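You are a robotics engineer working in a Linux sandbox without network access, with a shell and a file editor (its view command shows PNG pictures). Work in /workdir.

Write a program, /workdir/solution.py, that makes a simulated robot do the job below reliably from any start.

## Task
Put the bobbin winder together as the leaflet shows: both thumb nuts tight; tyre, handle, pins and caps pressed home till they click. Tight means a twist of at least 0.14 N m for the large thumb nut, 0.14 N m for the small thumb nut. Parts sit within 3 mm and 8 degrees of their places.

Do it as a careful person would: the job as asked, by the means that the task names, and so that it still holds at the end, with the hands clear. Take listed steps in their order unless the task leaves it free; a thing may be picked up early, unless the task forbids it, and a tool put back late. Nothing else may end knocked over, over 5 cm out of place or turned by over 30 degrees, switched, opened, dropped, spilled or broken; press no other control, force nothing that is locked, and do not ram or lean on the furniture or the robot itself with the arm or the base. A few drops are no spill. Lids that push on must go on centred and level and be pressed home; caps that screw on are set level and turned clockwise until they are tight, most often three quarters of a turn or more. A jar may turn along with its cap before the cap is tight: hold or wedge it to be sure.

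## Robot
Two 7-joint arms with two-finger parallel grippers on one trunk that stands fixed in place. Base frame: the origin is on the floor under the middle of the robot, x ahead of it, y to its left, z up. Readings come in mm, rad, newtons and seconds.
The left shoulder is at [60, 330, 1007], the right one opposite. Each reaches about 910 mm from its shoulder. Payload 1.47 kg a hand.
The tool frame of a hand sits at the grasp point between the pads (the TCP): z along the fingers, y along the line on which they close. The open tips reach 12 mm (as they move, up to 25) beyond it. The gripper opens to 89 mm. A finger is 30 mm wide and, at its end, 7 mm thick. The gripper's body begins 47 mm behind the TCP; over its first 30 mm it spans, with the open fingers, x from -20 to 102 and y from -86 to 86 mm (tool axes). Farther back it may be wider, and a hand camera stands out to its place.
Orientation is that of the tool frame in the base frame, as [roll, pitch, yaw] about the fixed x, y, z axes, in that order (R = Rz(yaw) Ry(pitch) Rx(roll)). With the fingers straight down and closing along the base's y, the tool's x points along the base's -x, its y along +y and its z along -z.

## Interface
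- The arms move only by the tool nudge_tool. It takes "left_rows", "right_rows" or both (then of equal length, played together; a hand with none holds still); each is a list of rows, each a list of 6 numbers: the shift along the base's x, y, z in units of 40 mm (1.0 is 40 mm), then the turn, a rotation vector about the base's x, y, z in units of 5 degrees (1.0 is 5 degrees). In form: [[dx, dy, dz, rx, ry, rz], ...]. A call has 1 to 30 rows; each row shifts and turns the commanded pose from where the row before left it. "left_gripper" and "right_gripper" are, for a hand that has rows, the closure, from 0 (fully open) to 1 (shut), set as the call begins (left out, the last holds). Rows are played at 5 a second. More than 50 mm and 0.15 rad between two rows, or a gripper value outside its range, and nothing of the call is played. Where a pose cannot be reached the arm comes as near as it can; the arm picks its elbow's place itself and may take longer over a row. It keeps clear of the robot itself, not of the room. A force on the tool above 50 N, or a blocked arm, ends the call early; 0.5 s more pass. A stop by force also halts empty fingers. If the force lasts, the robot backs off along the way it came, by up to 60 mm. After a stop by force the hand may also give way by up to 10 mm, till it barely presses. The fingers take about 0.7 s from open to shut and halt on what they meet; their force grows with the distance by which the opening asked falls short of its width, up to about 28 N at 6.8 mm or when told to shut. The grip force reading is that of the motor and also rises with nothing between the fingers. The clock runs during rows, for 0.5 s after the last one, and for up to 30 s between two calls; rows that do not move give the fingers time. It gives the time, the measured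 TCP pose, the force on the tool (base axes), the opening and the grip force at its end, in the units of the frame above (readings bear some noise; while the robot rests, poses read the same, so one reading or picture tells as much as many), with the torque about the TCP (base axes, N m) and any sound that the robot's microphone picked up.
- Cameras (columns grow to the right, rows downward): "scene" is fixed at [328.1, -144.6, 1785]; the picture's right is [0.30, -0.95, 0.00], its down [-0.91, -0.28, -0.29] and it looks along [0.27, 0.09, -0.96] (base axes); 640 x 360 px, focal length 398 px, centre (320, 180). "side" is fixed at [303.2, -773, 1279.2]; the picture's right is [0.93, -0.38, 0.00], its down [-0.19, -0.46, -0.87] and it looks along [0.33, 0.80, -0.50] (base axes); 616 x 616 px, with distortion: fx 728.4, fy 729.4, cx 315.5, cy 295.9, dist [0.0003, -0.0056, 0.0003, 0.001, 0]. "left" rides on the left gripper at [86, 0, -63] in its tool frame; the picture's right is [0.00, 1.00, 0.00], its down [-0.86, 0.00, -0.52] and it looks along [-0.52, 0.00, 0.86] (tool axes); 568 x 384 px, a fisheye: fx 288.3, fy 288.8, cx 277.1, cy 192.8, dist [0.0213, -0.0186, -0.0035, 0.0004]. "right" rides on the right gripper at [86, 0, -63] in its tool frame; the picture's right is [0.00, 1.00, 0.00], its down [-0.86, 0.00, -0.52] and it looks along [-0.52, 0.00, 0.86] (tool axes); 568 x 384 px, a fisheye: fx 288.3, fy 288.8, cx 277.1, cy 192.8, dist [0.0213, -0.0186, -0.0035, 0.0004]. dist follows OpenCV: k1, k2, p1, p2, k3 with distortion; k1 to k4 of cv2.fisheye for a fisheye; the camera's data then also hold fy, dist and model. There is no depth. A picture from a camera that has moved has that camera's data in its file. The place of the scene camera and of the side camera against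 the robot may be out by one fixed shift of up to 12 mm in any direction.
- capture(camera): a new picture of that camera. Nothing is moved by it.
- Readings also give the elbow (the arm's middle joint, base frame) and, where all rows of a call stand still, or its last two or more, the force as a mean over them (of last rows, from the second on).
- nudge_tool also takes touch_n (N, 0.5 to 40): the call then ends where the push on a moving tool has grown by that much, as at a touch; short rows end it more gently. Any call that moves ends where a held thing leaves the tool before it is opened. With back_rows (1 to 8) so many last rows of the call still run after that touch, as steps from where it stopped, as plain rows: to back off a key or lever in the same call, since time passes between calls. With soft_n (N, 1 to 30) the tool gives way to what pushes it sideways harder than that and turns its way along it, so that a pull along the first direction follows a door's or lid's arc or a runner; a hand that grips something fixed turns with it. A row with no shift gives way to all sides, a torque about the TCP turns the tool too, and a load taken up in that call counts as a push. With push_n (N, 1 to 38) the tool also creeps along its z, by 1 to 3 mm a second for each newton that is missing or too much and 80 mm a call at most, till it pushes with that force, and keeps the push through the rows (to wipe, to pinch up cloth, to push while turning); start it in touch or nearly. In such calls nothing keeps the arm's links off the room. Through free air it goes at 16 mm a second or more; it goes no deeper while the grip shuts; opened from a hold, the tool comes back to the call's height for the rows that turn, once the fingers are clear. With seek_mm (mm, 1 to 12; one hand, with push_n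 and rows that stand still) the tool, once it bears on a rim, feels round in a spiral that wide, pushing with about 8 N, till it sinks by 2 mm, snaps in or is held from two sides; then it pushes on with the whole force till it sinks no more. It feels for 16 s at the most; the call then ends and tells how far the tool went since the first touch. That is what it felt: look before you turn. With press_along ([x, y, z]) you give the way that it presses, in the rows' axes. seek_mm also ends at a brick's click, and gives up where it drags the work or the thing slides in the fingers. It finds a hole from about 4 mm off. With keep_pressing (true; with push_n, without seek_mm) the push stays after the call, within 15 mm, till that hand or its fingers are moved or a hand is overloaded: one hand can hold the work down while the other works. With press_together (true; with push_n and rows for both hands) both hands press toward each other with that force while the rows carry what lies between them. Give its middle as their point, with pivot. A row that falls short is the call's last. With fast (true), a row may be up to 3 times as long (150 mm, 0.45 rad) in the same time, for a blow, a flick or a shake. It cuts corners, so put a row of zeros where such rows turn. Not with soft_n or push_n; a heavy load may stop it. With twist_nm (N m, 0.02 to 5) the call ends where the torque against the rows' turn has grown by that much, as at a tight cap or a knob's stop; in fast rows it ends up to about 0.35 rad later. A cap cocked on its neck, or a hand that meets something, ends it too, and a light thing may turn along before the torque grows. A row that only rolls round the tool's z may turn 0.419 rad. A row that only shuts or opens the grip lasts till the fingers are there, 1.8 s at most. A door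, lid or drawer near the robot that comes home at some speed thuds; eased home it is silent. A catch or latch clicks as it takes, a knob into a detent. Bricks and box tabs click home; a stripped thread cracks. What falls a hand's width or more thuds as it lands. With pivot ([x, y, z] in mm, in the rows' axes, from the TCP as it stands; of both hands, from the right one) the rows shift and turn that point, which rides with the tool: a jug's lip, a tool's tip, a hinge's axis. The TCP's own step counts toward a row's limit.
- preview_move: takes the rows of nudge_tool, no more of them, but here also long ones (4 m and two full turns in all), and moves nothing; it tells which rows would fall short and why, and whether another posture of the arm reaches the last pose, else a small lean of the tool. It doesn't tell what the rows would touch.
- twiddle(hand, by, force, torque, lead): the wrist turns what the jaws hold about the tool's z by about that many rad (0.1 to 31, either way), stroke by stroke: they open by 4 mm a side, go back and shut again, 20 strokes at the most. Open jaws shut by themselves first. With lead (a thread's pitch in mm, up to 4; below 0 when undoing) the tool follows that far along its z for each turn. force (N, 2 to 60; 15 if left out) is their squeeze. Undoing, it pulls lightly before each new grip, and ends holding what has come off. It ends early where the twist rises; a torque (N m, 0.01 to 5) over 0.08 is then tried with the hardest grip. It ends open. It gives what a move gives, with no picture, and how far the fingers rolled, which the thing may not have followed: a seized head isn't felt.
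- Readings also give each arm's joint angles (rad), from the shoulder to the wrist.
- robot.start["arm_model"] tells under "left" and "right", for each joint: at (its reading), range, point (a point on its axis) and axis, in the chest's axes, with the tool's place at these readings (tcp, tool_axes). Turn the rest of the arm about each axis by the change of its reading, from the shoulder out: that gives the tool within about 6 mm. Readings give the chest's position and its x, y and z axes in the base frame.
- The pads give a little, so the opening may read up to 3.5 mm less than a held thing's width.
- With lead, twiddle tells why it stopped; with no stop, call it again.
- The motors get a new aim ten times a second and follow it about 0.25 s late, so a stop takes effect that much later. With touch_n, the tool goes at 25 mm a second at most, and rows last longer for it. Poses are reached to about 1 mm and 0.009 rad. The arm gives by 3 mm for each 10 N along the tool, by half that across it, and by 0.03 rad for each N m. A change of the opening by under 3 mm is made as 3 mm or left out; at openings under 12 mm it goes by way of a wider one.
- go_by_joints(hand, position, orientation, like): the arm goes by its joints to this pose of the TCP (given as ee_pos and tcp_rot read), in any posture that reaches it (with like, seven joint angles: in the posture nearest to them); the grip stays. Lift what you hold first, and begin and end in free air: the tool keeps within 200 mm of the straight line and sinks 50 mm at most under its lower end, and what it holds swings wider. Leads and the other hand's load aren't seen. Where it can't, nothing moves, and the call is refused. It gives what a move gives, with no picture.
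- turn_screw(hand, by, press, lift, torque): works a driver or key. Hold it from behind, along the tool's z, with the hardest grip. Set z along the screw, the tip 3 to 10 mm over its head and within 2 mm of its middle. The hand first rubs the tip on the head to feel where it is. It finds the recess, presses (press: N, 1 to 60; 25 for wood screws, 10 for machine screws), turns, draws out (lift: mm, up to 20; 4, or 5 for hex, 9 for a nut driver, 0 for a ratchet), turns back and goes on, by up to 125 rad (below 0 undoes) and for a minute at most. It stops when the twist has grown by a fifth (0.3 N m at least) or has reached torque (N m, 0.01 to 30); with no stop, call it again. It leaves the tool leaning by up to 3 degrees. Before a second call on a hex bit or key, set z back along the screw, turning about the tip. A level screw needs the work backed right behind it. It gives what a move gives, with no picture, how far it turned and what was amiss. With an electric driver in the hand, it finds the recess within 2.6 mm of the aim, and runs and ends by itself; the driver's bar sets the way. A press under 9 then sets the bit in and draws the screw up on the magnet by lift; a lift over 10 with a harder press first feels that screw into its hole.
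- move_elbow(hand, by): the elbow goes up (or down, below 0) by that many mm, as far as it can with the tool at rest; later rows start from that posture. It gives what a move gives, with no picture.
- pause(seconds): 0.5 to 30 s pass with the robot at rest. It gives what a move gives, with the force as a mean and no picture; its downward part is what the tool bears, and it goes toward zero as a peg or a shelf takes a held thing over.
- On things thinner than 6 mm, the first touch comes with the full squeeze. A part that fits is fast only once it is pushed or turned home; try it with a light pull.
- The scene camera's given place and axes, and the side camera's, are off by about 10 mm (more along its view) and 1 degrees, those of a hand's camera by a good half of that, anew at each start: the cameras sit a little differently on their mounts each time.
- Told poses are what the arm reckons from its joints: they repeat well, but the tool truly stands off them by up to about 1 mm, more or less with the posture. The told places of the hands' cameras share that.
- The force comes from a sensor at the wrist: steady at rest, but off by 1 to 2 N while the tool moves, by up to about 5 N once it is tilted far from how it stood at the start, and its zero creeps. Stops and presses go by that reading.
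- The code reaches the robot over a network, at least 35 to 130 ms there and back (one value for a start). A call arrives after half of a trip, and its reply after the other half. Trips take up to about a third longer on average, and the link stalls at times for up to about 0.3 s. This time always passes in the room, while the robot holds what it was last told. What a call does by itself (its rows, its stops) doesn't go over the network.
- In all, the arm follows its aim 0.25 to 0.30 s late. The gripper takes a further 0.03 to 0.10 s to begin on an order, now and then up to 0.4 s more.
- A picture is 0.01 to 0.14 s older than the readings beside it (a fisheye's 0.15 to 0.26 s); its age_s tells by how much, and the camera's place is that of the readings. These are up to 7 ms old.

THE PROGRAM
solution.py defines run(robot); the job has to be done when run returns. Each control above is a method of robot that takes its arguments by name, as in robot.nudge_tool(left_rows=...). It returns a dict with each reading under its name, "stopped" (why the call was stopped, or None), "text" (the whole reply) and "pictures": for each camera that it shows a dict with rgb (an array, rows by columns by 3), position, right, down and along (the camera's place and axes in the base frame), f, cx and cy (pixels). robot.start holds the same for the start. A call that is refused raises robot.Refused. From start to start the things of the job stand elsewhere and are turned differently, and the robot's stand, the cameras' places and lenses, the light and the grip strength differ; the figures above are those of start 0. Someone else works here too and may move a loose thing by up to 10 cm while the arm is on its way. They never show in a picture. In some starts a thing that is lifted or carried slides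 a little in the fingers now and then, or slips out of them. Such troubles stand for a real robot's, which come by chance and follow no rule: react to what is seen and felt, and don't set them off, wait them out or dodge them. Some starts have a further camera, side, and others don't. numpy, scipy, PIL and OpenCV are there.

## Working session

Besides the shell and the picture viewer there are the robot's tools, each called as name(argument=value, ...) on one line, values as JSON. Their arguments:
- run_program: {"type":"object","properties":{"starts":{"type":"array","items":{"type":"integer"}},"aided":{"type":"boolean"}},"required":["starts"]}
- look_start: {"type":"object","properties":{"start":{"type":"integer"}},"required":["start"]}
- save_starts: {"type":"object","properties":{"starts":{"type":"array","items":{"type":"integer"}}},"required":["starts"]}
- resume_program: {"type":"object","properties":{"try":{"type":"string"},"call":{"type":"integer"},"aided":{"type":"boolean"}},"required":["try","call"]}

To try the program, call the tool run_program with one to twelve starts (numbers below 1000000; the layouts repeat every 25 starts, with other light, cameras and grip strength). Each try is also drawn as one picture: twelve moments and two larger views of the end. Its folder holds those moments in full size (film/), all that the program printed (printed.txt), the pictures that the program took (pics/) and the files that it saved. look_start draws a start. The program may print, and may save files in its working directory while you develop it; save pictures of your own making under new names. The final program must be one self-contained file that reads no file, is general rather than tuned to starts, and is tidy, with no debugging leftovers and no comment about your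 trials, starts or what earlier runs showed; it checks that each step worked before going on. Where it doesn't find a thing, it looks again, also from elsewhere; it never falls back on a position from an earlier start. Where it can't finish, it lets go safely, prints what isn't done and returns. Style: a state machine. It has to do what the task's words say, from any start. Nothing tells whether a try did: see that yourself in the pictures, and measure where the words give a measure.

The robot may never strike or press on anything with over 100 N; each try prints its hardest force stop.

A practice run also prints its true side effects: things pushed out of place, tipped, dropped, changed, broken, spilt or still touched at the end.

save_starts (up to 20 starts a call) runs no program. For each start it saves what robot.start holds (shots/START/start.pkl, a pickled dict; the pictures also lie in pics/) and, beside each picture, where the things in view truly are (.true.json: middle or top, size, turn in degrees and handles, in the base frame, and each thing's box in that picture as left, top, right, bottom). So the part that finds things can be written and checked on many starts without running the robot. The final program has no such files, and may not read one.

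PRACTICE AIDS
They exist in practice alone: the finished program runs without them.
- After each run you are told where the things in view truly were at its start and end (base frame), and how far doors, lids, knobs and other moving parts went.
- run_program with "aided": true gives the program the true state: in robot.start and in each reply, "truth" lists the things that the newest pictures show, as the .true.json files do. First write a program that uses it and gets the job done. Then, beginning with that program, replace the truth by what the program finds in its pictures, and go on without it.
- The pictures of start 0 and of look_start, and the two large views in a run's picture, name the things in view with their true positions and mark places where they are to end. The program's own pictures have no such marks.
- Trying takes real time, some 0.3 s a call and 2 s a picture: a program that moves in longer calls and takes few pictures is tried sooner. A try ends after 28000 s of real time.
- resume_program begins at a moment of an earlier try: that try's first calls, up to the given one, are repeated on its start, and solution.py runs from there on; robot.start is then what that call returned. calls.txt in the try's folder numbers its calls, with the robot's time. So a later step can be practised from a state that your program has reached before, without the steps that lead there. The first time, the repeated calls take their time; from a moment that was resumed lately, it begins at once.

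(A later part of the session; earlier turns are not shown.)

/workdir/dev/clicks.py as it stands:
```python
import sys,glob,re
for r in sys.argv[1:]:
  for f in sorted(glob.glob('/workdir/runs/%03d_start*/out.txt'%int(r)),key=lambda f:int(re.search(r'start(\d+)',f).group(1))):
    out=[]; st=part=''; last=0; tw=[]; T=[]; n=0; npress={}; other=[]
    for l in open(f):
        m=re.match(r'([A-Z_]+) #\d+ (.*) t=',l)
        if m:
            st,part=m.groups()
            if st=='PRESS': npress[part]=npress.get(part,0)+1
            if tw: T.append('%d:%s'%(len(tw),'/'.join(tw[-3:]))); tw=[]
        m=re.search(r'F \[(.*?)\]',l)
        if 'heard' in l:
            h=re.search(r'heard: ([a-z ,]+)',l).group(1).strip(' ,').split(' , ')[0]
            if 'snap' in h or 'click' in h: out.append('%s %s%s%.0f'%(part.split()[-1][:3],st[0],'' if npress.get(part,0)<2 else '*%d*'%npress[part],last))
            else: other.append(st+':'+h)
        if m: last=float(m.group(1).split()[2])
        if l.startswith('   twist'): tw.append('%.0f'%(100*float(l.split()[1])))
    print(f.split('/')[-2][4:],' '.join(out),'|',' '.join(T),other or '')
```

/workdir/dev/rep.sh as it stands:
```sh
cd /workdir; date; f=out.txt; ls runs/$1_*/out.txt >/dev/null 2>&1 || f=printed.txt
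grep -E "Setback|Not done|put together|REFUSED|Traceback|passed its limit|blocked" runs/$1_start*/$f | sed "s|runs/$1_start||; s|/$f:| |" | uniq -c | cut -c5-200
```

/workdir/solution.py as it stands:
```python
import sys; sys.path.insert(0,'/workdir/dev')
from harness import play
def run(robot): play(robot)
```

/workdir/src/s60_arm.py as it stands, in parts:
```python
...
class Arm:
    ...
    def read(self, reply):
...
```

run_program(starts=[123,124,125,126,127,128,129,130,131,135,137,143])

```text
start 123: the program ran to its end; ended at 2180 s after 1591 calls; force stops 0; side effects: none; picture: runs/065_start123/film.png
truly, at the start (base frame, mm): brass spacer middle [628.0, -376.0, 745.0], turned -75.0 degrees; brass spacer middle [594.0, -125.0, 753.0], turned 14.0 degrees; bobbin spindle middle [542.0, -239.0, 761.0], turned -40.0 degrees; brass bobbin middle [617.0, 128.0, 746.0], turned 165.0 degrees; drive wheel middle [646.0, -294.0, 761.0], turned 14.0 degrees; tension disc middle [602.0, 280.0, 758.0], turned -90.0 degrees; tension disc middle [602.0, 340.0, 758.0], turned -90.0 degrees; tension spring middle [534.0, 303.0, 746.0], turned -106.0 degrees; felt pad middle [677.0, 295.0, 758.0], turned -90.0 degrees; cotton spool middle [772.0, 365.0, 769.0], turned -90.0 degrees; rubber tyre middle [571.0, 50.0, 744.0], turned -159.0 degrees; bobbin cap middle [672.0, -160.0, 755.0], turned -90.0 degrees; large thumb nut middle [518.0, -41.0, 747.0], turned -104.0 degrees; crank handle middle [832.0, 231.0, 749.0], turned 119.0 degrees; small thumb nut middle [567.0, 204.0, 746.0], turned 165.0 degrees; spool pin middle [531.0, 426.0, 748.0], turned 151.0 degrees
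truly, at the end (base frame, mm): brass spacer middle [736.0, 90.0, 761.0], turned -54.0 degrees; brass spacer middle [737.0, 30.0, 761.0], turned 55.0 degrees; bobbin spindle middle [736.0, 91.0, 787.0], turned -18.0 degrees; brass bobbin middle [737.0, 91.0, 793.0], turned 150.0 degrees; drive wheel middle [736.0, 31.0, 779.0], turned -92.0 degrees; tension disc middle [704.0, 148.0, 768.0], turned -7.0 degrees; tension disc middle [704.0, 148.0, 773.0], turned 149.0 degrees; tension spring middle [705.0, 148.0, 782.0], turned -79.0 degrees; felt pad middle [767.0, 182.0, 780.0], turned -113.0 degrees; cotton spool middle [767.0, 182.0, 803.0], turned -105.0 degrees; rubber tyre middle [736.0, 91.0, 773.0], turned -143.0 degrees; bobbin cap middle [736.0, 91.0, 808.0], turned -114.0 degrees; large thumb nut middle [737.0, 30.0, 797.0], turned -92.0 degrees; crank handle middle [736.0, -2.0, 796.0], turned 173.0 degrees; small thumb nut middle [704.0, 148.0, 794.0], turned 70.0 degrees; spool pin middle [766.0, 182.0, 795.0], turned 121.0 degrees

start 124: the program ran to its end; ended at 2520 s after 1805 calls; force stops 0; side effects: none; picture: runs/065_start124/film.png
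truly, at the start (base frame, mm): brass spacer middle [626.0, -456.0, 745.0], turned -99.0 degrees; brass spacer middle [479.0, -216.0, 745.0], turned 166.0 degrees; bobbin spindle middle [650.0, -445.0, 749.0], turned 12.0 degrees; brass bobbin middle [693.0, -301.0, 754.0], turned -150.0 degrees; drive wheel middle [741.0, -397.0, 761.0], turned -101.0 degrees; tension disc middle [559.0, 171.0, 758.0], turned -84.0 degrees; tension disc middle [553.0, 231.0, 758.0], turned -84.0 degrees; tension spring middle [673.0, 178.0, 754.0], turned 35.0 degrees; felt pad middle [632.0, 194.0, 758.0], turned -84.0 degrees; cotton spool middle [719.0, 273.0, 769.0], turned -84.0 degrees; rubber tyre middle [495.0, -84.0, 744.0], turned -47.0 degrees; bobbin cap middle [622.0, -260.0, 755.0], turned -90.0 degrees; large thumb nut middle [590.0, -377.0, 755.0], turned -32.0 degrees; crank handle middle [592.0, -114.0, 748.0], turned -60.0 degrees; small thumb nut middle [754.0, 352.0, 754.0], turned -144.0 degrees; spool pin middle [761.0, 451.0, 748.0], turned -154.0 degrees
truly, at the end (base frame, mm): brass spacer middle [686.0, -70.0, 761.0], turned -11.0 degrees; brass spacer middle [687.0, -10.0, 761.0], turned -172.0 degrees; bobbin spindle middle [686.0, -10.0, 787.0], turned 71.0 degrees; brass bobbin middle [687.0, -10.0, 793.0], turned -151.0 degrees; drive wheel middle [686.0, -70.0, 779.0], turned -91.0 degrees; tension disc middle [655.0, 47.0, 773.0], turned -110.0 degrees; tension disc middle [655.0, 47.0, 768.0], turned 6.0 degrees; tension spring middle [655.0, 48.0, 782.0], turned 88.0 degrees; felt pad middle [716.0, 82.0, 780.0], turned 37.0 degrees; cotton spool middle [716.0, 82.0, 803.0], turned -107.0 degrees; rubber tyre middle [686.0, -10.0, 773.0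], turned -65.0 degrees; bobbin cap middle [686.0, -10.0, 808.0], turned -18.0 degrees; large thumb nut middle [686.0, -70.0, 798.0], turned -43.0 degrees; crank handle middle [686.0, -103.0, 796.0], turned 140.0 degrees; small thumb nut middle [654.0, 48.0, 794.0], turned -72.0 degrees; spool pin middle [716.0, 82.0, 795.0], turned 90.0 degrees

start 125: the program ran to its end; ended at 2136 s after 1466 calls; force stops 0; side effects: none; picture: runs/065_start125/film.png
truly, at the start (base frame, mm): brass spacer middle [837.0, -165.0, 745.0], turned 104.0 degrees; brass spacer middle [639.0, -24.0, 745.0], turned 78.0 degrees; bobbin spindle middle [713.0, -350.0, 761.0], turned -34.0 degrees; brass bobbin middle [832.0, -22.0, 746.0], turned -97.0 degrees; drive wheel middle [620.0, -376.0, 753.0], turned -7.0 degrees; tension disc middle [607.0, 302.0, 758.0], turned -94.0 degrees; tension disc middle [611.0, 362.0, 758.0], turned -94.0 degrees; tension spring middle [532.0, 411.0, 746.0], turned -57.0 degrees; felt pad middle [683.0, 313.0, 758.0], turned -94.0 degrees; cotton spool middle [782.0, 376.0, 769.0], turned -94.0 degrees; rubber tyre middle [728.0, -61.0, 751.0], turned 151.0 degrees; bobbin cap middle [672.0, -160.0, 755.0], turned -90.0 degrees; large thumb nut middle [566.0, -34.0, 747.0], turned -174.0 degrees; crank handle middle [590.0, 65.0, 749.0], turned 62.0 degrees; small thumb nut middle [723.0, 452.0, 754.0], turned -116.0 degrees; spool pin middle [751.0, 337.0, 756.0], turned 168.0 degrees
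truly, at the end (base frame, mm): brass spacer middle [737.0, 30.0, 761.0], turned 134.0 degrees; brass spacer middle [737.0, 90.0, 761.0], turned 80.0 degrees; bobbin spindle middle [736.0, 90.0, 787.0], turned -11.0 degrees; brass bobbin middle [736.0, 90.0, 793.0], turned -80.0 degrees; drive wheel middle [737.0, 31.0, 779.0], turned -90.0 degrees; tension disc middle [705.0, 148.0, 773.0], turned 115.0 degrees; tension disc middle [705.0, 148.0, 768.0], turned -162.0 degrees; tension spring middle [706.0, 149.0, 782.0], turned 175.0 degrees; felt pad middle [766.0, 182.0, 780.0], turned -109.0 degrees; cotton spool middle [767.0, 182.0, 803.0], turned -117.0 degrees; rubber tyre middle [736.0, 90.0, 773.0], turned -157.0 degrees; bobbin cap middle [736.0, 90.0, 808.0], turned -75.0 degrees; large thumb nut middle [737.0, 30.0, 797.0], turned -161.0 degrees; crank handle middle [736.0, -2.0, 796.0], turned -111.0 degrees; small thumb nut middle [705.0, 148.0, 794.0], turned 130.0 degrees; spool pin middle [767.0, 182.0, 795.0], turned 125.0 degrees

start 126: the program ran to its end; ended at 2412 s after 1798 calls; force stops 0; side effects: none; picture: runs/065_start126/film.png
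truly, at the start (base frame, mm): brass spacer middle [760.0, -270.0, 753.0], turned 30.0 degrees; brass spacer middle [775.0, -224.0, 753.0], turned 119.0 degrees; bobbin spindle middle [589.0, 28.0, 761.0], turned 120.0 degrees; brass bobbin middle [624.0, -390.0, 754.0], turned -103.0 degrees; drive wheel middle [759.0, -408.0, 761.0], turned -166.0 degrees; tension disc middle [607.0, 179.0, 758.0], turned -92.0 degrees; tension disc middle [608.0, 239.0, 758.0], turned -92.0 degrees; tension spring middle [688.0, 337.0, 754.0], turned -14.0 degrees; felt pad middle [682.0, 192.0, 758.0], turned -91.0 degrees; cotton spool middle [779.0, 259.0, 769.0], turned -92.0 degrees; rubber tyre middle [627.0, -98.0, 744.0], turned 155.0 degrees; bobbin cap middle [668.0, -270.0, 755.0], turned -88.0 degrees; large thumb nut middle [570.0, -235.0, 755.0], turned 62.0 degrees; crank handle middle [811.0, -182.0, 756.0], turned -12.0 degrees; small thumb nut middle [736.0, 429.0, 746.0], turned 125.0 degrees; spool pin middle [728.0, 171.0, 756.0], turned 59.0 degrees
truly, at the end (base frame, mm): brass spacer middle [737.0, -9.0, 761.0], turned 46.0 degrees; brass spacer middle [736.0, -70.0, 761.0], turned 126.0 degrees; bobbin spindle middle [737.0, -9.0, 787.0], turned 118.0 degrees; brass bobbin middle [737.0, -9.0, 793.0], turned -73.0 degrees; drive wheel middle [736.0, -69.0, 779.0], turned -91.0 degrees; tension disc middle [705.0, 49.0, 773.0], turned -100.0 degrees; tension disc middle [705.0, 49.0, 768.0], turned -143.0 degrees; tension spring middle [705.0, 48.0, 782.0], turned -52.0 degrees; felt pad middle [767.0, 82.0, 780.0], turned -136.0 degrees; cotton spool middle [766.0, 82.0, 803.0], turned -106.0 degrees; rubber tyre middle [737.0, -9.0, 773.0],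 turned 159.0 degrees; bobbin cap middle [737.0, -9.0, 808.0], turned -124.0 degrees; large thumb nut middle [736.0, -70.0, 798.0], turned 86.0 degrees; crank handle middle [736.0, -102.0, 796.0], turned 119.0 degrees; small thumb nut middle [705.0, 48.0, 794.0], turned 74.0 degrees; spool pin middle [767.0, 82.0, 795.0], turned 67.0 degrees

start 127: the program ran to its end; ended at 2183 s after 1579 calls; force stops 0; side effects: none; picture: runs/065_start127/film.png
truly, at the start (base frame, mm): brass spacer middle [640.0, -291.0, 753.0], turned -76.0 degrees; brass spacer middle [563.0, 43.0, 745.0], turned -168.0 degrees; bobbin spindle middle [587.0, -441.0, 749.0], turned 12.0 degrees; brass bobbin middle [532.0, -241.0, 746.0], turned 19.0 degrees; drive wheel middle [806.0, -366.0, 761.0], turned 87.0 degrees; tension disc middle [604.0, 189.0, 758.0], turned -91.0 degrees; tension disc middle [605.0, 249.0, 758.0], turned -91.0 degrees; tension spring middle [661.0, 472.0, 746.0], turned 168.0 degrees; felt pad middle [679.0, 204.0, 758.0], turned -91.0 degrees; cotton spool middle [775.0, 273.0, 769.0], turned -91.0 degrees; rubber tyre middle [682.0, -439.0, 744.0], turned -17.0 degrees; bobbin cap middle [672.0, -260.0, 755.0], turned -90.0 degrees; large thumb nut middle [720.0, -249.0, 755.0], turned 149.0 degrees; crank handle middle [816.0, 12.0, 748.0], turned 89.0 degrees; small thumb nut middle [768.0, 221.0, 754.0], turned 33.0 degrees; spool pin middle [529.0, 271.0, 748.0], turned -133.0 degrees
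truly, at the end (base frame, mm): brass spacer middle [737.0, -70.0, 761.0], turned -58.0 degrees; brass spacer middle [737.0, -9.0, 761.0], turned 169.0 degrees; bobbin spindle middle [736.0, -9.0, 787.0], turned 89.0 degrees; brass bobbin middle [736.0, -9.0, 793.0], turned 38.0 degrees; drive wheel middle [737.0, -69.0, 779.0], turned -91.0 degrees; tension disc middle [705.0, 48.0, 773.0], turned 23.0 degrees; tension disc middle [705.0, 48.0, 768.0], turned 165.0 degrees; tension spring middle [705.0, 48.0, 782.0], turned 122.0 degrees; felt pad middle [767.0, 82.0, 780.0], turned -105.0 degrees; cotton spool middle [766.0, 82.0, 803.0], turned -113.0 degrees; rubber tyre middle [736.0, -9.0, 773.0], turned 37.0 degrees; bobbin cap middle [736.0, -9.0, 808.0], turned -75.0 degrees; large thumb nut middle [737.0, -70.0, 798.0], turned 171.0 degrees; crank handle middle [736.0, -102.0, 796.0], turned 180.0 degrees; small thumb nut middle [705.0, 48.0, 794.0], turned 76.0 degrees; spool pin middle [767.0, 82.0, 795.0], turned 113.0 degrees

start 128: the program ran to its end; ended at 1992 s after 1437 calls; force stops 0; side effects: none; picture: runs/065_start128/film.png
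truly, at the start (base frame, mm): brass spacer middle [613.0, -12.0, 745.0], turned 63.0 degrees; brass spacer middle [830.0, 112.0, 745.0], turned 41.0 degrees; bobbin spindle middle [623.0, 108.0, 761.0], turned -121.0 degrees; brass bobbin middle [595.0, -350.0, 746.0], turned 106.0 degrees; drive wheel middle [720.0, -304.0, 761.0], turned -159.0 degrees; tension disc middle [597.0, 289.0, 758.0], turned -88.0 degrees; tension disc middle [596.0, 349.0, 758.0], turned -88.0 degrees; tension spring middle [747.0, 322.0, 754.0], turned 114.0 degrees; felt pad middle [672.0, 306.0, 758.0], turned -88.0 degrees; cotton spool middle [765.0, 379.0, 769.0], turned -88.0 degrees; rubber tyre middle [522.0, -288.0, 744.0], turned -13.0 degrees; bobbin cap middle [672.0, -160.0, 755.0], turned -90.0 degrees; large thumb nut middle [679.0, -394.0, 747.0], turned -112.0 degrees; crank handle middle [609.0, 60.0, 748.0], turned -99.0 degrees; small thumb nut middle [634.0, 544.0, 746.0], turned -7.0 degrees; spool pin middle [781.0, 250.0, 751.0], turned -29.0 degrees
truly, at the end (base frame, mm): brass spacer middle [737.0, 30.0, 761.0], turned 71.0 degrees; brass spacer middle [737.0, 91.0, 761.0], turned 33.0 degrees; bobbin spindle middle [737.0, 91.0, 787.0], turned -137.0 degrees; brass bobbin middle [737.0, 91.0, 793.0], turned 136.0 degrees; drive wheel middle [737.0, 30.0, 779.0], turned -90.0 degrees; tension disc middle [705.0, 148.0, 773.0], turned -133.0 degrees; tension disc middle [705.0, 148.0, 768.0], turned -88.0 degrees; tension spring middle [705.0, 147.0, 782.0], turned 70.0 degrees; felt pad middle [766.0, 182.0, 780.0], turned -95.0 degrees; cotton spool middle [766.0, 183.0, 803.0], turned -119.0 degrees; rubber tyre middle [737.0, 91.0, 773.0],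 turned 24.0 degrees; bobbin cap middle [737.0, 91.0, 808.0], turned -106.0 degrees; large thumb nut middle [737.0, 30.0, 798.0], turned -72.0 degrees; crank handle middle [737.0, -3.0, 796.0], turned -164.0 degrees; small thumb nut middle [705.0, 148.0, 794.0], turned 32.0 degrees; spool pin middle [766.0, 182.0, 795.0], turned -177.0 degrees

start 129: the program ran to its end; ended at 2164 s after 1483 calls; force stops 0; side effects: none; picture: runs/065_start129/film.png
truly, at the start (base frame, mm): brass spacer middle [698.0, -404.0, 753.0], turned -134.0 degrees; brass spacer middle [525.0, -239.0, 745.0], turned 9.0 degrees; bobbin spindle middle [564.0, -132.0, 761.0], turned -35.0 degrees; brass bobbin middle [584.0, -469.0, 746.0], turned -96.0 degrees; drive wheel middle [803.0, -390.0, 761.0], turned 39.0 degrees; tension disc middle [602.0, 180.0, 758.0], turned -90.0 degrees; tension disc middle [602.0, 240.0, 758.0], turned -90.0 degrees; tension spring middle [532.0, 229.0, 746.0], turned 179.0 degrees; felt pad middle [677.0, 195.0, 758.0], turned -90.0 degrees; cotton spool middle [772.0, 265.0, 769.0], turned -90.0 degrees; rubber tyre middle [559.0, -389.0, 749.0], turned 59.0 degrees; bobbin cap middle [672.0, -260.0, 755.0], turned -90.0 degrees; large thumb nut middle [619.0, -261.0, 755.0], turned 143.0 degrees; crank handle middle [697.0, -202.0, 757.0], turned 128.0 degrees; small thumb nut middle [722.0, 190.0, 754.0], turned -62.0 degrees; spool pin middle [624.0, 457.0, 748.0], turned 9.0 degrees
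truly, at the end (base frame, mm): brass spacer middle [737.0, -69.0, 761.0], turned 150.0 degrees; brass spacer middle [737.0, -9.0, 761.0], turned 15.0 degrees; bobbin spindle middle [737.0, -9.0, 787.0], turned -27.0 degrees; brass bobbin middle [737.0, -9.0, 793.0], turned -51.0 degrees; drive wheel middle [737.0, -69.0, 779.0], turned -87.0 degrees; tension disc middle [705.0, 48.0, 773.0], turned -106.0 degrees; tension disc middle [705.0, 48.0, 768.0], turned 24.0 degrees; tension spring middle [705.0, 48.0, 782.0], turned 172.0 degrees; felt pad middle [767.0, 83.0, 780.0], turned -98.0 degrees; cotton spool middle [767.0, 83.0, 803.0], turned -113.0 degrees; rubber tyre middle [737.0, -9.0, 773.0], turned 87.0 degrees; bobbin cap middle [737.0, -9.0, 808.0], turned -127.0 degrees; large thumb nut middle [737.0, -70.0, 798.0], turned 166.0 degrees; crank handle middle [738.0, -102.0, 796.0], turned -93.0 degrees; small thumb nut middle [705.0, 48.0, 794.0], turned -81.0 degrees; spool pin middle [767.0, 83.0, 795.0], turned 90.0 degrees

start 130: the program ran to its end; ended at 2156 s after 1575 calls; force stops 0; side effects: none; picture: runs/065_start130/film.png
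truly, at the start (base frame, mm): brass spacer middle [547.0, -117.0, 745.0], turned 172.0 degrees; brass spacer middle [607.0, -64.0, 745.0], turned -110.0 degrees; bobbin spindle middle [817.0, -268.0, 769.0], turned 51.0 degrees; brass bobbin middle [725.0, -150.0, 750.0], turned -177.0 degrees; drive wheel middle [690.0, -374.0, 761.0], turned -180.0 degrees; tension disc middle [602.0, 180.0, 758.0], turned -90.0 degrees; tension disc middle [602.0, 240.0, 758.0], turned -90.0 degrees; tension spring middle [540.0, 16.0, 746.0], turned 156.0 degrees; felt pad middle [677.0, 195.0, 758.0], turned -90.0 degrees; cotton spool middle [772.0, 265.0, 769.0], turned -90.0 degrees; rubber tyre middle [624.0, -501.0, 744.0], turned 56.0 degrees; bobbin cap middle [672.0, -260.0, 755.0], turned -90.0 degrees; large thumb nut middle [616.0, -282.0, 755.0], turned 61.0 degrees; crank handle middle [527.0, -176.0, 748.0], turned 101.0 degrees; small thumb nut middle [836.0, 348.0, 749.0], turned -16.0 degrees; spool pin middle [811.0, 445.0, 748.0], turned -55.0 degrees
truly, at the end (base frame, mm): brass spacer middle [737.0, -9.0, 761.0], turned 163.0 degrees; brass spacer middle [737.0, -69.0, 761.0], turned -121.0 degrees; bobbin spindle middle [737.0, -9.0, 787.0], turned 73.0 degrees; brass bobbin middle [737.0, -9.0, 793.0], turned 137.0 degrees; drive wheel middle [737.0, -69.0, 779.0], turned -90.0 degrees; tension disc middle [705.0, 48.0, 773.0], turned 32.0 degrees; tension disc middle [705.0, 48.0, 768.0], turned -112.0 degrees; tension spring middle [706.0, 49.0, 782.0], turned 149.0 degrees; felt pad middle [767.0, 83.0, 780.0], turned -97.0 degrees; cotton spool middle [766.0, 83.0, 803.0], turned -112.0 degrees; rubber tyre middle [737.0, -9.0, 773.0],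 turned 86.0 degrees; bobbin cap middle [737.0, -9.0, 808.0], turned -52.0 degrees; large thumb nut middle [737.0, -70.0, 798.0], turned 133.0 degrees; crank handle middle [737.0, -102.0, 796.0], turned -151.0 degrees; small thumb nut middle [705.0, 48.0, 794.0], turned -38.0 degrees; spool pin middle [766.0, 83.0, 795.0], turned 90.0 degrees

start 131: the program ran to its end; ended at 2065 s after 1427 calls; force stops 0; side effects: none; picture: runs/065_start131/film.png
truly, at the start (base frame, mm): brass spacer middle [642.0, -225.0, 753.0], turned -70.0 degrees; brass spacer middle [630.0, -84.0, 745.0], turned 11.0 degrees; bobbin spindle middle [812.0, -171.0, 769.0], turned -128.0 degrees; brass bobbin middle [519.0, -251.0, 746.0], turned -41.0 degrees; drive wheel middle [682.0, -397.0, 761.0], turned 88.0 degrees; tension disc middle [591.0, 220.0, 758.0], turned -99.0 degrees; tension disc middle [600.0, 279.0, 758.0], turned -99.0 degrees; tension spring middle [600.0, 38.0, 746.0], turned 35.0 degrees; felt pad middle [667.0, 223.0, 758.0], turned -99.0 degrees; cotton spool middle [772.0, 278.0, 769.0], turned -99.0 degrees; rubber tyre middle [541.0, -120.0, 744.0], turned 132.0 degrees; bobbin cap middle [672.0, -260.0, 755.0], turned -90.0 degrees; large thumb nut middle [530.0, -327.0, 747.0], turned -151.0 degrees; crank handle middle [512.0, -42.0, 749.0], turned -148.0 degrees; small thumb nut middle [514.0, 403.0, 746.0], turned -68.0 degrees; spool pin middle [833.0, 402.0, 751.0], turned 139.0 degrees
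truly, at the end (base frame, mm): brass spacer middle [737.0, -9.0, 761.0], turned -62.0 degrees; brass spacer middle [737.0, -69.0, 761.0], turned 4.0 degrees; bobbin spindle middle [737.0, -9.0, 787.0], turned -120.0 degrees; brass bobbin middle [736.0, -10.0, 793.0], turned -19.0 degrees; drive wheel middle [736.0, -69.0, 779.0], turned -90.0 degrees; tension disc middle [705.0, 48.0, 768.0], turned -68.0 degrees; tension disc middle [705.0, 49.0, 773.0], turned -137.0 degrees; tension spring middle [705.0, 49.0, 782.0], turned 35.0 degrees; felt pad middle [766.0, 82.0, 780.0], turned -102.0 degrees; cotton spool middle [767.0, 82.0, 803.0], turned -114.0 degrees; rubber tyre middle [737.0, -9.0, 773.0], turned 132.0 degrees; bobbin cap middle [736.0, -10.0, 809.0], turned -115.0 degrees; large thumb nut middle [736.0, -70.0, 798.0], turned -120.0 degrees; crank handle middle [736.0, -102.0, 796.0], turned 23.0 degrees; small thumb nut middle [705.0, 48.0, 794.0], turned -110.0 degrees; spool pin middle [766.0, 83.0, 795.0], turned 112.0 degrees

start 135: the program ran to its end; ended at 2399 s after 1733 calls; force stops 0; side effects: none; picture: runs/065_start135/film.png
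truly, at the start (base frame, mm): brass spacer middle [625.0, 29.0, 745.0], turned 18.0 degrees; brass spacer middle [535.0, 44.0, 745.0], turned -27.0 degrees; bobbin spindle middle [565.0, -177.0, 761.0], turned 48.0 degrees; brass bobbin middle [587.0, -519.0, 746.0], turned -142.0 degrees; drive wheel middle [755.0, -452.0, 761.0], turned -71.0 degrees; tension disc middle [602.0, 130.0, 758.0], turned -90.0 degrees; tension disc middle [602.0, 190.0, 758.0], turned -90.0 degrees; tension spring middle [532.0, 157.0, 746.0], turned -176.0 degrees; felt pad middle [677.0, 145.0, 758.0], turned -90.0 degrees; cotton spool middle [772.0, 215.0, 769.0], turned -90.0 degrees; rubber tyre middle [560.0, -341.0, 750.0], turned -108.0 degrees; bobbin cap middle [672.0, -310.0, 755.0], turned -90.0 degrees; large thumb nut middle [509.0, -183.0, 747.0], turned -134.0 degrees; crank handle middle [543.0, -251.0, 748.0], turned -85.0 degrees; small thumb nut middle [685.0, 413.0, 746.0], turned -82.0 degrees; spool pin middle [579.0, -86.0, 748.0], turned -161.0 degrees
truly, at the end (base frame, mm): brass spacer middle [737.0, -120.0, 761.0], turned -4.0 degrees; brass spacer middle [737.0, -59.0, 761.0], turned -51.0 degrees; bobbin spindle middle [736.0, -59.0, 787.0], turned 46.0 degrees; brass bobbin middle [736.0, -59.0, 793.0], turned -105.0 degrees; drive wheel middle [737.0, -119.0, 779.0], turned -90.0 degrees; tension disc middle [704.0, -2.0, 773.0], turned -90.0 degrees; tension disc middle [704.0, -2.0, 768.0], turned -111.0 degrees; tension spring middle [706.0, -1.0, 782.0], turned 170.0 degrees; felt pad middle [767.0, 33.0, 780.0], turned -96.0 degrees; cotton spool middle [766.0, 33.0, 803.0], turned -104.0 degrees; rubber tyre middle [736.0, -59.0,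 773.0], turned -134.0 degrees; bobbin cap middle [736.0, -59.0, 808.0], turned -83.0 degrees; large thumb nut middle [737.0, -120.0, 798.0], turned -118.0 degrees; crank handle middle [737.0, -152.0, 796.0], turned -15.0 degrees; small thumb nut middle [704.0, -2.0, 794.0], turned -104.0 degrees; spool pin middle [766.0, 33.0, 795.0], turned 121.0 degrees

start 137: the program ran to its end; ended at 2090 s after 1540 calls; force stops 0; side effects: none; picture: runs/065_start137/film.png
truly, at the start (base frame, mm): brass spacer middle [612.0, -349.0, 745.0], turned 123.0 degrees; brass spacer middle [522.0, -122.0, 745.0], turned -19.0 degrees; bobbin spindle middle [530.0, 31.0, 761.0], turned 166.0 degrees; brass bobbin middle [534.0, -249.0, 746.0], turned -135.0 degrees; drive wheel middle [762.0, -235.0, 761.0], turned -90.0 degrees; tension disc middle [602.0, 280.0, 758.0], turned -90.0 degrees; tension disc middle [602.0, 340.0, 758.0], turned -90.0 degrees; tension spring middle [632.0, 99.0, 746.0], turned -52.0 degrees; felt pad middle [677.0, 295.0, 758.0], turned -90.0 degrees; cotton spool middle [772.0, 365.0, 769.0], turned -90.0 degrees; rubber tyre middle [671.0, -292.0, 752.0], turned 17.0 degrees; bobbin cap middle [672.0, -160.0, 755.0], turned -90.0 degrees; large thumb nut middle [869.0, -210.0, 747.0], turned 53.0 degrees; crank handle middle [732.0, -56.0, 754.0], turned 136.0 degrees; small thumb nut middle [650.0, 539.0, 746.0], turned -40.0 degrees; spool pin middle [526.0, 284.0, 748.0], turned -164.0 degrees
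truly, at the end (base frame, mm): brass spacer middle [737.0, 91.0, 761.0], turned 138.0 degrees; brass spacer middle [737.0, 30.0, 761.0], turned 4.0 degrees; bobbin spindle middle [737.0, 91.0, 787.0], turned 174.0 degrees; brass bobbin middle [737.0, 91.0, 793.0], turned -105.0 degrees; drive wheel middle [737.0, 31.0, 779.0], turned -93.0 degrees; tension disc middle [705.0, 148.0, 773.0], turned -149.0 degrees; tension disc middle [704.0, 148.0, 768.0], turned -61.0 degrees; tension spring middle [706.0, 148.0, 782.0], turned -120.0 degrees; felt pad middle [767.0, 183.0, 780.0], turned -105.0 degrees; cotton spool middle [766.0, 183.0, 803.0], turned -97.0 degrees; rubber tyre middle [737.0, 91.0, 773.0], turned 32.0 degrees; bobbin cap middle [737.0, 91.0, 808.0], turned -112.0 degrees; large thumb nut middle [737.0, 30.0, 798.0], turned 74.0 degrees; crank handle middle [735.0, -2.0, 796.0], turned -178.0 degrees; small thumb nut middle [705.0, 148.0, 794.0], turned -149.0 degrees; spool pin middle [767.0, 183.0, 795.0], turned 90.0 degrees

start 143: the program ran to its end; ended at 2474 s after 1767 calls; force stops 0; side effects: none; picture: runs/065_start143/film.png
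truly, at the start (base frame, mm): brass spacer middle [638.0, 5.0, 745.0], turned -85.0 degrees; brass spacer middle [836.0, -40.0, 745.0], turned -99.0 degrees; bobbin spindle middle [536.0, -421.0, 761.0], turned 120.0 degrees; brass bobbin middle [586.0, -444.0, 746.0], turned 78.0 degrees; drive wheel middle [725.0, -385.0, 761.0], turned 51.0 degrees; tension disc middle [602.0, 180.0, 758.0], turned -90.0 degrees; tension disc middle [602.0, 240.0, 758.0], turned -90.0 degrees; tension spring middle [697.0, 448.0, 746.0], turned 6.0 degrees; felt pad middle [677.0, 195.0, 758.0], turned -90.0 degrees; cotton spool middle [772.0, 265.0, 769.0], turned -90.0 degrees; rubber tyre middle [514.0, -339.0, 744.0], turned 15.0 degrees; bobbin cap middle [672.0, -260.0, 755.0], turned -90.0 degrees; large thumb nut middle [534.0, -273.0, 747.0], turned -8.0 degrees; crank handle middle [556.0, -128.0, 748.0], turned 130.0 degrees; small thumb nut middle [586.0, -1.0, 746.0], turned -175.0 degrees; spool pin middle [532.0, 298.0, 748.0], turned 138.0 degrees
truly, at the end (base frame, mm): brass spacer middle [737.0, -9.0, 761.0], turned -96.0 degrees; brass spacer middle [737.0, -70.0, 761.0], turned -81.0 degrees; bobbin spindle middle [737.0, -9.0, 787.0], turned 158.0 degrees; brass bobbin middle [737.0, -9.0, 793.0], turned -43.0 degrees; drive wheel middle [736.0, -69.0, 779.0], turned -92.0 degrees; tension disc middle [705.0, 48.0, 773.0], turned -99.0 degrees; tension disc middle [705.0, 48.0, 768.0], turned -97.0 degrees; tension spring middle [705.0, 48.0, 782.0], turned -25.0 degrees; felt pad middle [767.0, 82.0, 780.0], turned -97.0 degrees; cotton spool middle [767.0, 82.0, 803.0], turned -113.0 degrees; rubber tyre middle [737.0, -9.0, 773.0], turned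 26.0 degrees; bobbin cap middle [737.0, -9.0, 808.0], turned -145.0 degrees; large thumb nut middle [736.0, -70.0, 798.0], turned 27.0 degrees; crank handle middle [735.0, -102.0, 796.0], turned -150.0 degrees; small thumb nut middle [705.0, 48.0, 794.0], turned -174.0 degrees; spool pin middle [766.0, 82.0, 795.0], turned 128.0 degrees
```

```bash
cd /workdir && sh dev/rep.sh 065; python dev/clicks.py 65 | cut -c1-200 | tail -14; python dev/build.py /workdir/solution.py && diff dev/final_a.py solution.py; python -m pyflakes solution.py 2>&1 | head; grep -nE "open\(|pickle|imwrite|imread|#DEV|HOOKS|log\(|show\(" solution.py | head; awk 'length>120' solution.py | wc -l
```

```text
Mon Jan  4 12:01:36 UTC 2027
  1 123 The bobbin winder is put together.
  1 124 Setback in PICK: the fingers did not get hold of the bobbin cap
  1 124 The bobbin winder is put together.
  1 125 The bobbin winder is put together.
  1 126 Setback in PICK: the bobbin cap is no longer there
  1 126 The bobbin winder is put together.
  1 127 The bobbin winder is put together.
  1 128 The bobbin winder is put together.
  1 129 The bobbin winder is put together.
  1 130 The bobbin winder is put together.
  1 131 The bobbin winder is put together.
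  1 135 Setback in PICK: the fingers did not get hold of the thread guide
  1 135 The bobbin winder is put together.
  1 137 Setback in VERIFY: the large thumb nut is not tight yet
  1 137 The bobbin winder is put together.
  1 143 Setback in VERIFY: the base was not seen where it had been
  1 143 Setback in PICK: the brass bobbin slipped out of the fingers
  1 143 The bobbin winder is put together.
start123 tyr F19 han F14 pin F22 gui F12 cap P26 cap F14 | 3:-3/42/34 14:16/18/23 
start124 tyr F24 han F9 pin F8 gui F20 cap F11 cap F14 | 4:19/20/20 7:18/20/20 
start125 tyr F18 han P17 pin F23 gui F17 cap F12 cap F10 | 9:19/16/27 6:19/17/24 
start126 tyr P24 han F14 pin F13 gui P23 cap P22 cap F14 | 4:18/20/22 3:-6/16/28 
start127 tyr F21 han F12 pin F15 gui F12 cap F15 cap F12 | 3:-23/22/21 6:14/21/21 
start128 tyr F14 han F7 pin F13 gui F18 cap F22 cap F13 | 3:-22/22/25 12:16/20/20 
start129 tyr F20 han F15 pin F13 gui F12 cap F9 cap F16 | 7:16/21/22 7:18/20/24 
start130 tyr F12 han F8 pin F15 gui F12 cap F9 cap P24 | 3:-16/21/20 5:15/19/21 
start131 tyr F22 han F13 pin F11 gui F13 cap F24 cap F17 | 4:18/20/23 6:23/16/24 
start135 tyr P24 han F15 pin F18 gui F13 cap F14 cap P22 | 3:-3/21/23 12:8/21/23 
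start137 tyr P24 han F11 pin F12 gui F14 cap P21 cap F10 | 6:18/21/23 15:17/20/22 
start143 tyr P27 han F10 pin F11 gui F15 cap P23 cap F10 | 5:18/20/21 4:15/17/26 
unused: ['_', '__init__', '__matmul__', 'inspect', 'leave', 'pick', 'recover', 'screw', 'set_down', 'survey', 'turn_wheel', 'verify']
undefined: []
2833 lines; long: 0
1501c1501,1502
< CLEARANCE, HOVER = 30.0, 45.0
---
> LIFT_OFF, CLEARANCE, HOVER = 10.0, 30.0, 45.0
> BRINK = 75.0    # the strip along the table's edge from which a falling part may go overboard
1598a1600,1618
>     def lift(self, room):
>         """Lifts the held part; one that lay at the table's edge is also drawn in over the table."""
>         inside = self.drawn_in(room)
>         self.rise(LIFT_OFF if inside else HOVER, pace=8)
>         if inside:
>             self.glide_free(inside, pace=12)
> 
>     def drawn_in(self, room):
>         """Where a lift that slants away from the table's edge ends; None if it is not needed or not free."""
>         wanted = min(room.front + BRINK - self.load().centre[0], 60)
>         for inward in (wanted, wanted / 2) if wanted > 15 else ():
>             end = self.pose.shifted(np.array([inward, 0, HOVER]))
>             way = np.linspace(UP * LIFT_OFF, end.p - self.pose.p, 11)[1:]
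>             angles = self.posture(end, room)[0]
>             if angles is not None and np.abs(angles - self.angles).max() < 0.5:
>                 if room.overview().gap(self.pose.out(self.cloud()) + way[:, None], 5).min() > 5:
>                     return end
>         return None
> 
2531c2551
<         arm.rise(HOVER, pace=8)
---
>         arm.lift(self.room)
python3.13: No module named pyflakes
166:        key = (int(round(polar / 3)), int(round(np.log(distance) / 0.2)))
431:    tone = np.log(np.asarray(rgb, np.float32) + 8)
513:        tone = np.log(soft + 25)
666:            tone = np.log(patch.rgb + np.float32(25))
702:    tone = np.log(rgb.astype(np.float32) + 25)
1170:        return np.dstack([hue_of(rgb), 0.5 * np.log(rgb.mean(2, dtype=np.float32) + 8)])
0
```

```bash
cd /workdir && grep -n -B62 -A28 "not tight yet" runs/065_start137/out.txt | cut -c1-150 | grep -vE "tcp.* w (3[0-9]|25)\.[0-9]  $" | head -70; echo; grep -B12 -A8 "did not get hold" runs/065_start124/out.txt | cut -c1-170; echo; grep -B10 -A5 "did not get hold" runs/065_start135/out.txt | cut -c1-170
```

```text
177-  carry 2.9 grip 1.0 [r l30 to-1 y0 top o34 c1.2] [r l30 to2 y0 top o34 c0.7]
178-   hover [ 0.84  0.45 -0.04] 0.46 24
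179-    #534 tcp [ 128.2 -298.5   21.4] F [-0.7 -0.5 -0.6] w 33.9 {'touch_n': 6} 
180-    #535 tcp [ 128.5 -298.5   15. ] F [-0.7 -0.6 -0.5] w 33.9 {'touch_n': 4} 
182-FIT #537 large thumb nut t=676 cpu=60
183-   carried 18 lift 18 off 0.5 dq [-0.08 -0.02  0.1  -0.01 -0.13  0.03  0.08] None
184-   base 105 [737.13  90.26 755.76] -0.23
185-   held [-0.69 -0.29 -0.07] 0.3 m 0.37 slid [-1.55 -0.77 -3.72] 0.5 m 0.50
186-    #545 foot [  0.2 -59.7  43.2] F [-0.9 -0.5 -1.2] w 25.5 {'touch_n': 4} stopped in row 8 (right hand): TOUCH
187-    #546 foot [  0.2 -59.7  43.3] F [-3.6 -0.9  2.6] w 25.5 {'touch_n': 6} 
188-    #547 foot [ -0.3 -59.9  37.6] F [-0.4 -0.2 -0.1] w 24.9 {'touch_n': 4} stopped in row 7 (right hand): TOUCH
189-SCREW #549 large thumb nut t=694 cpu=61
190-  sweep 105.0 [l l20 to54 y0 top o34 c-5.7]
191-   base 101 [737.03  90.28 755.76] -0.1
192-    #559 tcp [ -2.5 -62.2  75.5] F [ 0.4  0.3 -0.2] w 33.9 {'touch_n': 6} 
193-    #560 tcp [ -3.4 -62.1  66.7] F [ 0.7  0.1 -0.1] w 33.9 {'touch_n': 4} 
194-    #562 tcp [ -3.9 -62.1  69.5] F [0.6 0.1 0.8] w 24.9  
195-    #563 tcp [ -1.1 -55.7  68.9] F [-2.5  2.8  2.4] w 24.9 {'twist_nm': 0.12} 
197-    #568 tcp [ -0.7 -56.7  67.5] F [ 3.   1.6 -0.7] w 25.2 {'twist_nm': 0.12} 
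199-    #573 tcp [ -0.6 -57.2  67.9] F [ 0.4  0.4 -0.7] w 25.2 {'twist_nm': 0.12} 
201-    #578 tcp [ -1.  -55.9  68.9] F [ 0.3  0.  -1. ] w 25.2 {'twist_nm': 0.12} 
203-    #583 tcp [ -0.6 -56.2  66.2] F [-2.8  0.2 -1.2] w 25.5 {'twist_nm': 0.12} 
205-    #587 tcp [ -1.2 -55.   66. ] F [ 0.  -0.4 -1.1] w 25.5 {'twist_nm': 0.12} 
206-    #590 tcp [ -2.5 -61.5  66.2] F [2.9 0.9 0.3] w 26.1  
207-    #591 tcp [ -0.9 -56.8  65.6] F [ 2.5  2.8 -1. ] w 26.1 {'twist_nm': 0.12} 
208-    #595 tcp [ -3.  -61.5  65.5] F [0.3 0.  0.4] w 26.1  
209-    #596 tcp [ -0.9 -56.6  65.4] F [ 0.  -0.7 -0.7] w 26.1 {'twist_nm': 0.12} 
210-    #600 tcp [ -3.1 -61.7  65.1] F [1.  1.  0.1] w 26.1  
211-    #601 tcp [ -0.8 -56.1  64.7] F [-0.1 -0.5 -0.8] w 26.1 {'twist_nm': 0.12} 
213-    #606 tcp [ -0.7 -57.1  64.3] F [ 0.3 -0.6 -2.4] w 25.5 {'twist_nm': 0.12} 
215-    #611 tcp [ -0.7 -57.5  64.9] F [ 2.8  1.2 -0.7] w 25.5 {'twist_nm': 0.12} 
217-    #616 tcp [ -1.  -56.8  64.9] F [ 2.6 -3.  -0.9] w 24.9 {'twist_nm': 0.12} 
218-    #620 tcp [ -2.5 -61.5  64.6] F [0.6 1.  0.3] w 24.9  
219-    #621 tcp [ -0.8 -56.7  64.2] F [ 2.7  1.5 -0.6] w 24.9 {'twist_nm': 0.12} 
221-    #626 tcp [ -0.8 -56.6  64.5] F [-0.1 -0.3 -3. ] w 25.2 {'twist_nm': 0.12} 
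223-    #631 tcp [ -0.6 -56.6  64.4] F [-1.8  1.5 -1.3] w 25.2 {'twist_nm': 0.12} 
225-    #636 tcp [ -1.1 -56.2  64.4] F [-3.1 -1.3 -0.3] w 25.2 {'twist_nm': 0.12} 
227-    #641 tcp [ -1.1 -56.6  64.6] F [ 1.5  1.2 -0.9] w 25.5 {'twist_nm': 0.12} 
229-    #645 tcp [ -1.  -55.5  64.7] F [-2.7  1.7 -0.7] w 25.5 {'twist_nm': 0.12} 
230-    #649 tcp [ -2.9 -61.5  65.8] F [0.4 0.7 0.3] w 26.1  
231-    #650 tcp [ -0.8 -56.8  65.3] F [-0.3  0.2 -0.4] w 26.1 {'twist_nm': 0.12} 
232-    #653 tcp [ -3.  -61.7  64.4] F [0.2 2.5 0.6] w 26.1  
233-    #654 tcp [ -0.8 -56.9  64. ] F [-2.5  4.8 -1.4] w 26.1 {'twist_nm': 0.12} 
234-VERIFY #656 large thumb nut t=910 cpu=62
235-    #658 tcp [ -0.9 -57.4 135.2] F [ 0.  -0.2 -1. ] w 0.0  
236-   base 48 [737.03  90.28 755.76] -0.1
237-   crank -88.59769754820478 -90.0976975482048 0.39981388490851555
238-   on post [(0.7, 0, 0.49, 0.61), (0.7, 0, 0.5, 0.61)]
239:Setback in VERIFY: the large thumb nut is not tight yet
240-RECOVER #669 large thumb nut t=923 cpu=63
241-SCREW #672 large thumb nut t=929 cpu=63
242-  sweep 105.0 [l l15 to54 y0 top o34 c-4.9]
243-   base 105 [736.98  90.09 755.76] -0.09
244-    #679 tcp [ -1.  -60.9  70.4] F [0.8 0.  0.1] w 33.9 {'touch_n': 6} 
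245-    #680 tcp [ -1.  -60.8  64. ] F [0.5 0.3 0. ] w 33.9 {'touch_n': 4} 
246-    #681 tcp [ -1.1 -60.4  64.1] F [-0.3  1.5  0.8] w 26.1  
247-    #682 tcp [ -1.1 -59.6  64. ] F [ 0.2  2.  -0.3] w 26.1 {'twist_nm': 0.12} stopped in row 7 (left hand): the torque grew by the amount asked
248-   twist -0.142
249-   twist 0.170
250-   twist 0.161
251-   twist 0.180
252-   twist 0.211
253-   twist 0.231
254-VERIFY #689 large thumb nut t=950 cpu=64
255-    #691 tcp [ -1.3 -59.4 135.7] F [ 0.2 -0.2 -0.5] w 0.0  
256-   base 95 [737.41  90.31 755.76] -0.09
257-   crank -90.08907522112497 -90.08907522112497 0.31811293648391925
258-   on post [(0.8, 0, 0.51, 0.54), (0.8, 0, 0.51, 0.54)]
259-Fitted: large thumb nut
260-INSPECT #704 crank handle t=966 cpu=65

SURVEY #1507 bobbin cap t=2124 cpu=137
   find spool cap [625. 263. 753.] tilt 0 spool_cap:49
   find bobbin cap [772.  71. 748.] tilt 90 bobbin_cap:30
INSPECT #1593 bobbin cap t=2212 cpu=145
   seen bobbin cap [771.5  71.8 747.8] moved [-0.4  0.4  0.1] tilt 90 hd -123 m 0.54 c 0.75 bobbin_cap:34
PLAN #1609 bobbin cap t=2241 cpu=146
PICK #1609 bobbin cap t=2241 cpu=153
  carry 16.8 grip 9.5 [l l18 to-48 y-15 top o24 c3.7] [l l10 to-11 y0 top o24 c3.7]
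   hover [ 0.12 -0.2   0.05] 0.44 15
    #1618 tcp [ 89.  101.4  22.4] F [-0.8 -0.6 -0.7] w 24.1 {'touch_n': 6} 
    #1619 tcp [ 89.1 100.7  15.7] F [-0.5 -0.2 -0.8] w 24.1 {'touch_n': 4} 
    #1620 tcp [ 90.2 100.5  19.8] F [-0.6 -0.3  4. ] w 0.0  
Setback in PICK: the fingers did not get hold of the bobbin cap
RECOVER #1620 bobbin cap t=2263 cpu=153
INSPECT #1626 bobbin cap t=2273 cpu=153
    #1627 tcp [-287.5  490.3  266.4] F [ 0.3  0.  -0.3] w 0.0  
   seen bobbin cap [778.6  65.4 747.6] moved [ 7.  -6.4 -0.1] tilt 90 hd -104 m 0.56 c 0.70 bobbin_cap:35
PLAN #1641 bobbin cap t=2292 cpu=154
PICK #1641 bobbin cap t=2292 cpu=160
  carry 12.1 grip 5.5 [l l15 to6 y0 top o23 c2.4] [l l0 to80 y0 low o23 c4.2]
   hover [ 0.22 -0.14  0.01] 0.41 11

Fitted: spool pin
INSPECT #1303 thread guide t=1850 cpu=141
   seen thread guide [676.2  79.8 747.8] moved [ 0.2 -0.   0.1] tilt 90 hd 16 m 0.49 c 0.65 thread_guide:43
PLAN #1312 thread guide t=1860 cpu=142
PICK #1312 thread guide t=1860 cpu=144
  carry 10.0 grip 7.8 [l l0 to39 y0 top o19 c2.2] [l l0 to154 y0 top o22 c0.0]
   hover [-0.05 -0.43 -0.05] 0.53 40
    #1321 tcp [-76.4 134.6  22.9] F [ 0.2  0.1 -0.2] w 18.9 {'touch_n': 6} 
    #1322 tcp [-75.9 134.6  17.8] F [ 0.1  0.1 -0.2] w 18.9 {'touch_n': 4} 
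    #1323 tcp [-74.9 134.5  21.8] F [0.3 0.3 0.5] w 0.0  stopped in row 1 (left hand): the held thing left the tool
Setback in PICK: the fingers did not get hold of the thread guide
RECOVER #1323 thread guide t=1877 cpu=144
INSPECT #1329 thread guide t=1884 cpu=144
    #1330 tcp [-334.5  539.1  265.3] F [ 0.4  0.  -0.3] w 0.0  
   seen thread guide [677.4  78.9 747.7] moved [ 1.1 -1.  -0.1] tilt 90 hd 15 m 0.48 c 0.64 thread_guide:39
PLAN #1341 thread guide t=1896 cpu=145
```

```bash
cd /workdir && cp solution.py dev/final_b.py && head -30 solution.py && python -c "import ast;ast.parse(open('solution.py').read())" && ls -d runs/*_start1[34]? 
```

```text
"""Puts the bobbin winder together.

The hand cameras are calibrated on the gold line of the winder's base. Every part is a turned shape, and is found by
fitting its outline to the edges in several views. For each step of the leaflet a state machine (Job) looks at the part,
plans a grip, stands the part up if need be, feels it onto its post, presses or screws it home, and looks at the result.
"""

import copy
import itertools
import re
from collections import Counter
from dataclasses import dataclass, replace
from enum import Enum, auto
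from functools import cache, cached_property, lru_cache

import cv2
import numpy as np
from scipy import ndimage
from scipy.optimize import least_squares, linear_sum_assignment
from scipy.spatial.transform import Rotation

# ----------------------------------------------------------------------------
# Geometry (mm and degrees, unless a name says otherwise)
# ----------------------------------------------------------------------------

UP = np.array([0.0, 0.0, 1.0])


def norm(v):
    return float(np.linalg.norm(v))
runs/065_start130
runs/065_start131
runs/065_start135
runs/065_start137
runs/065_start143
```

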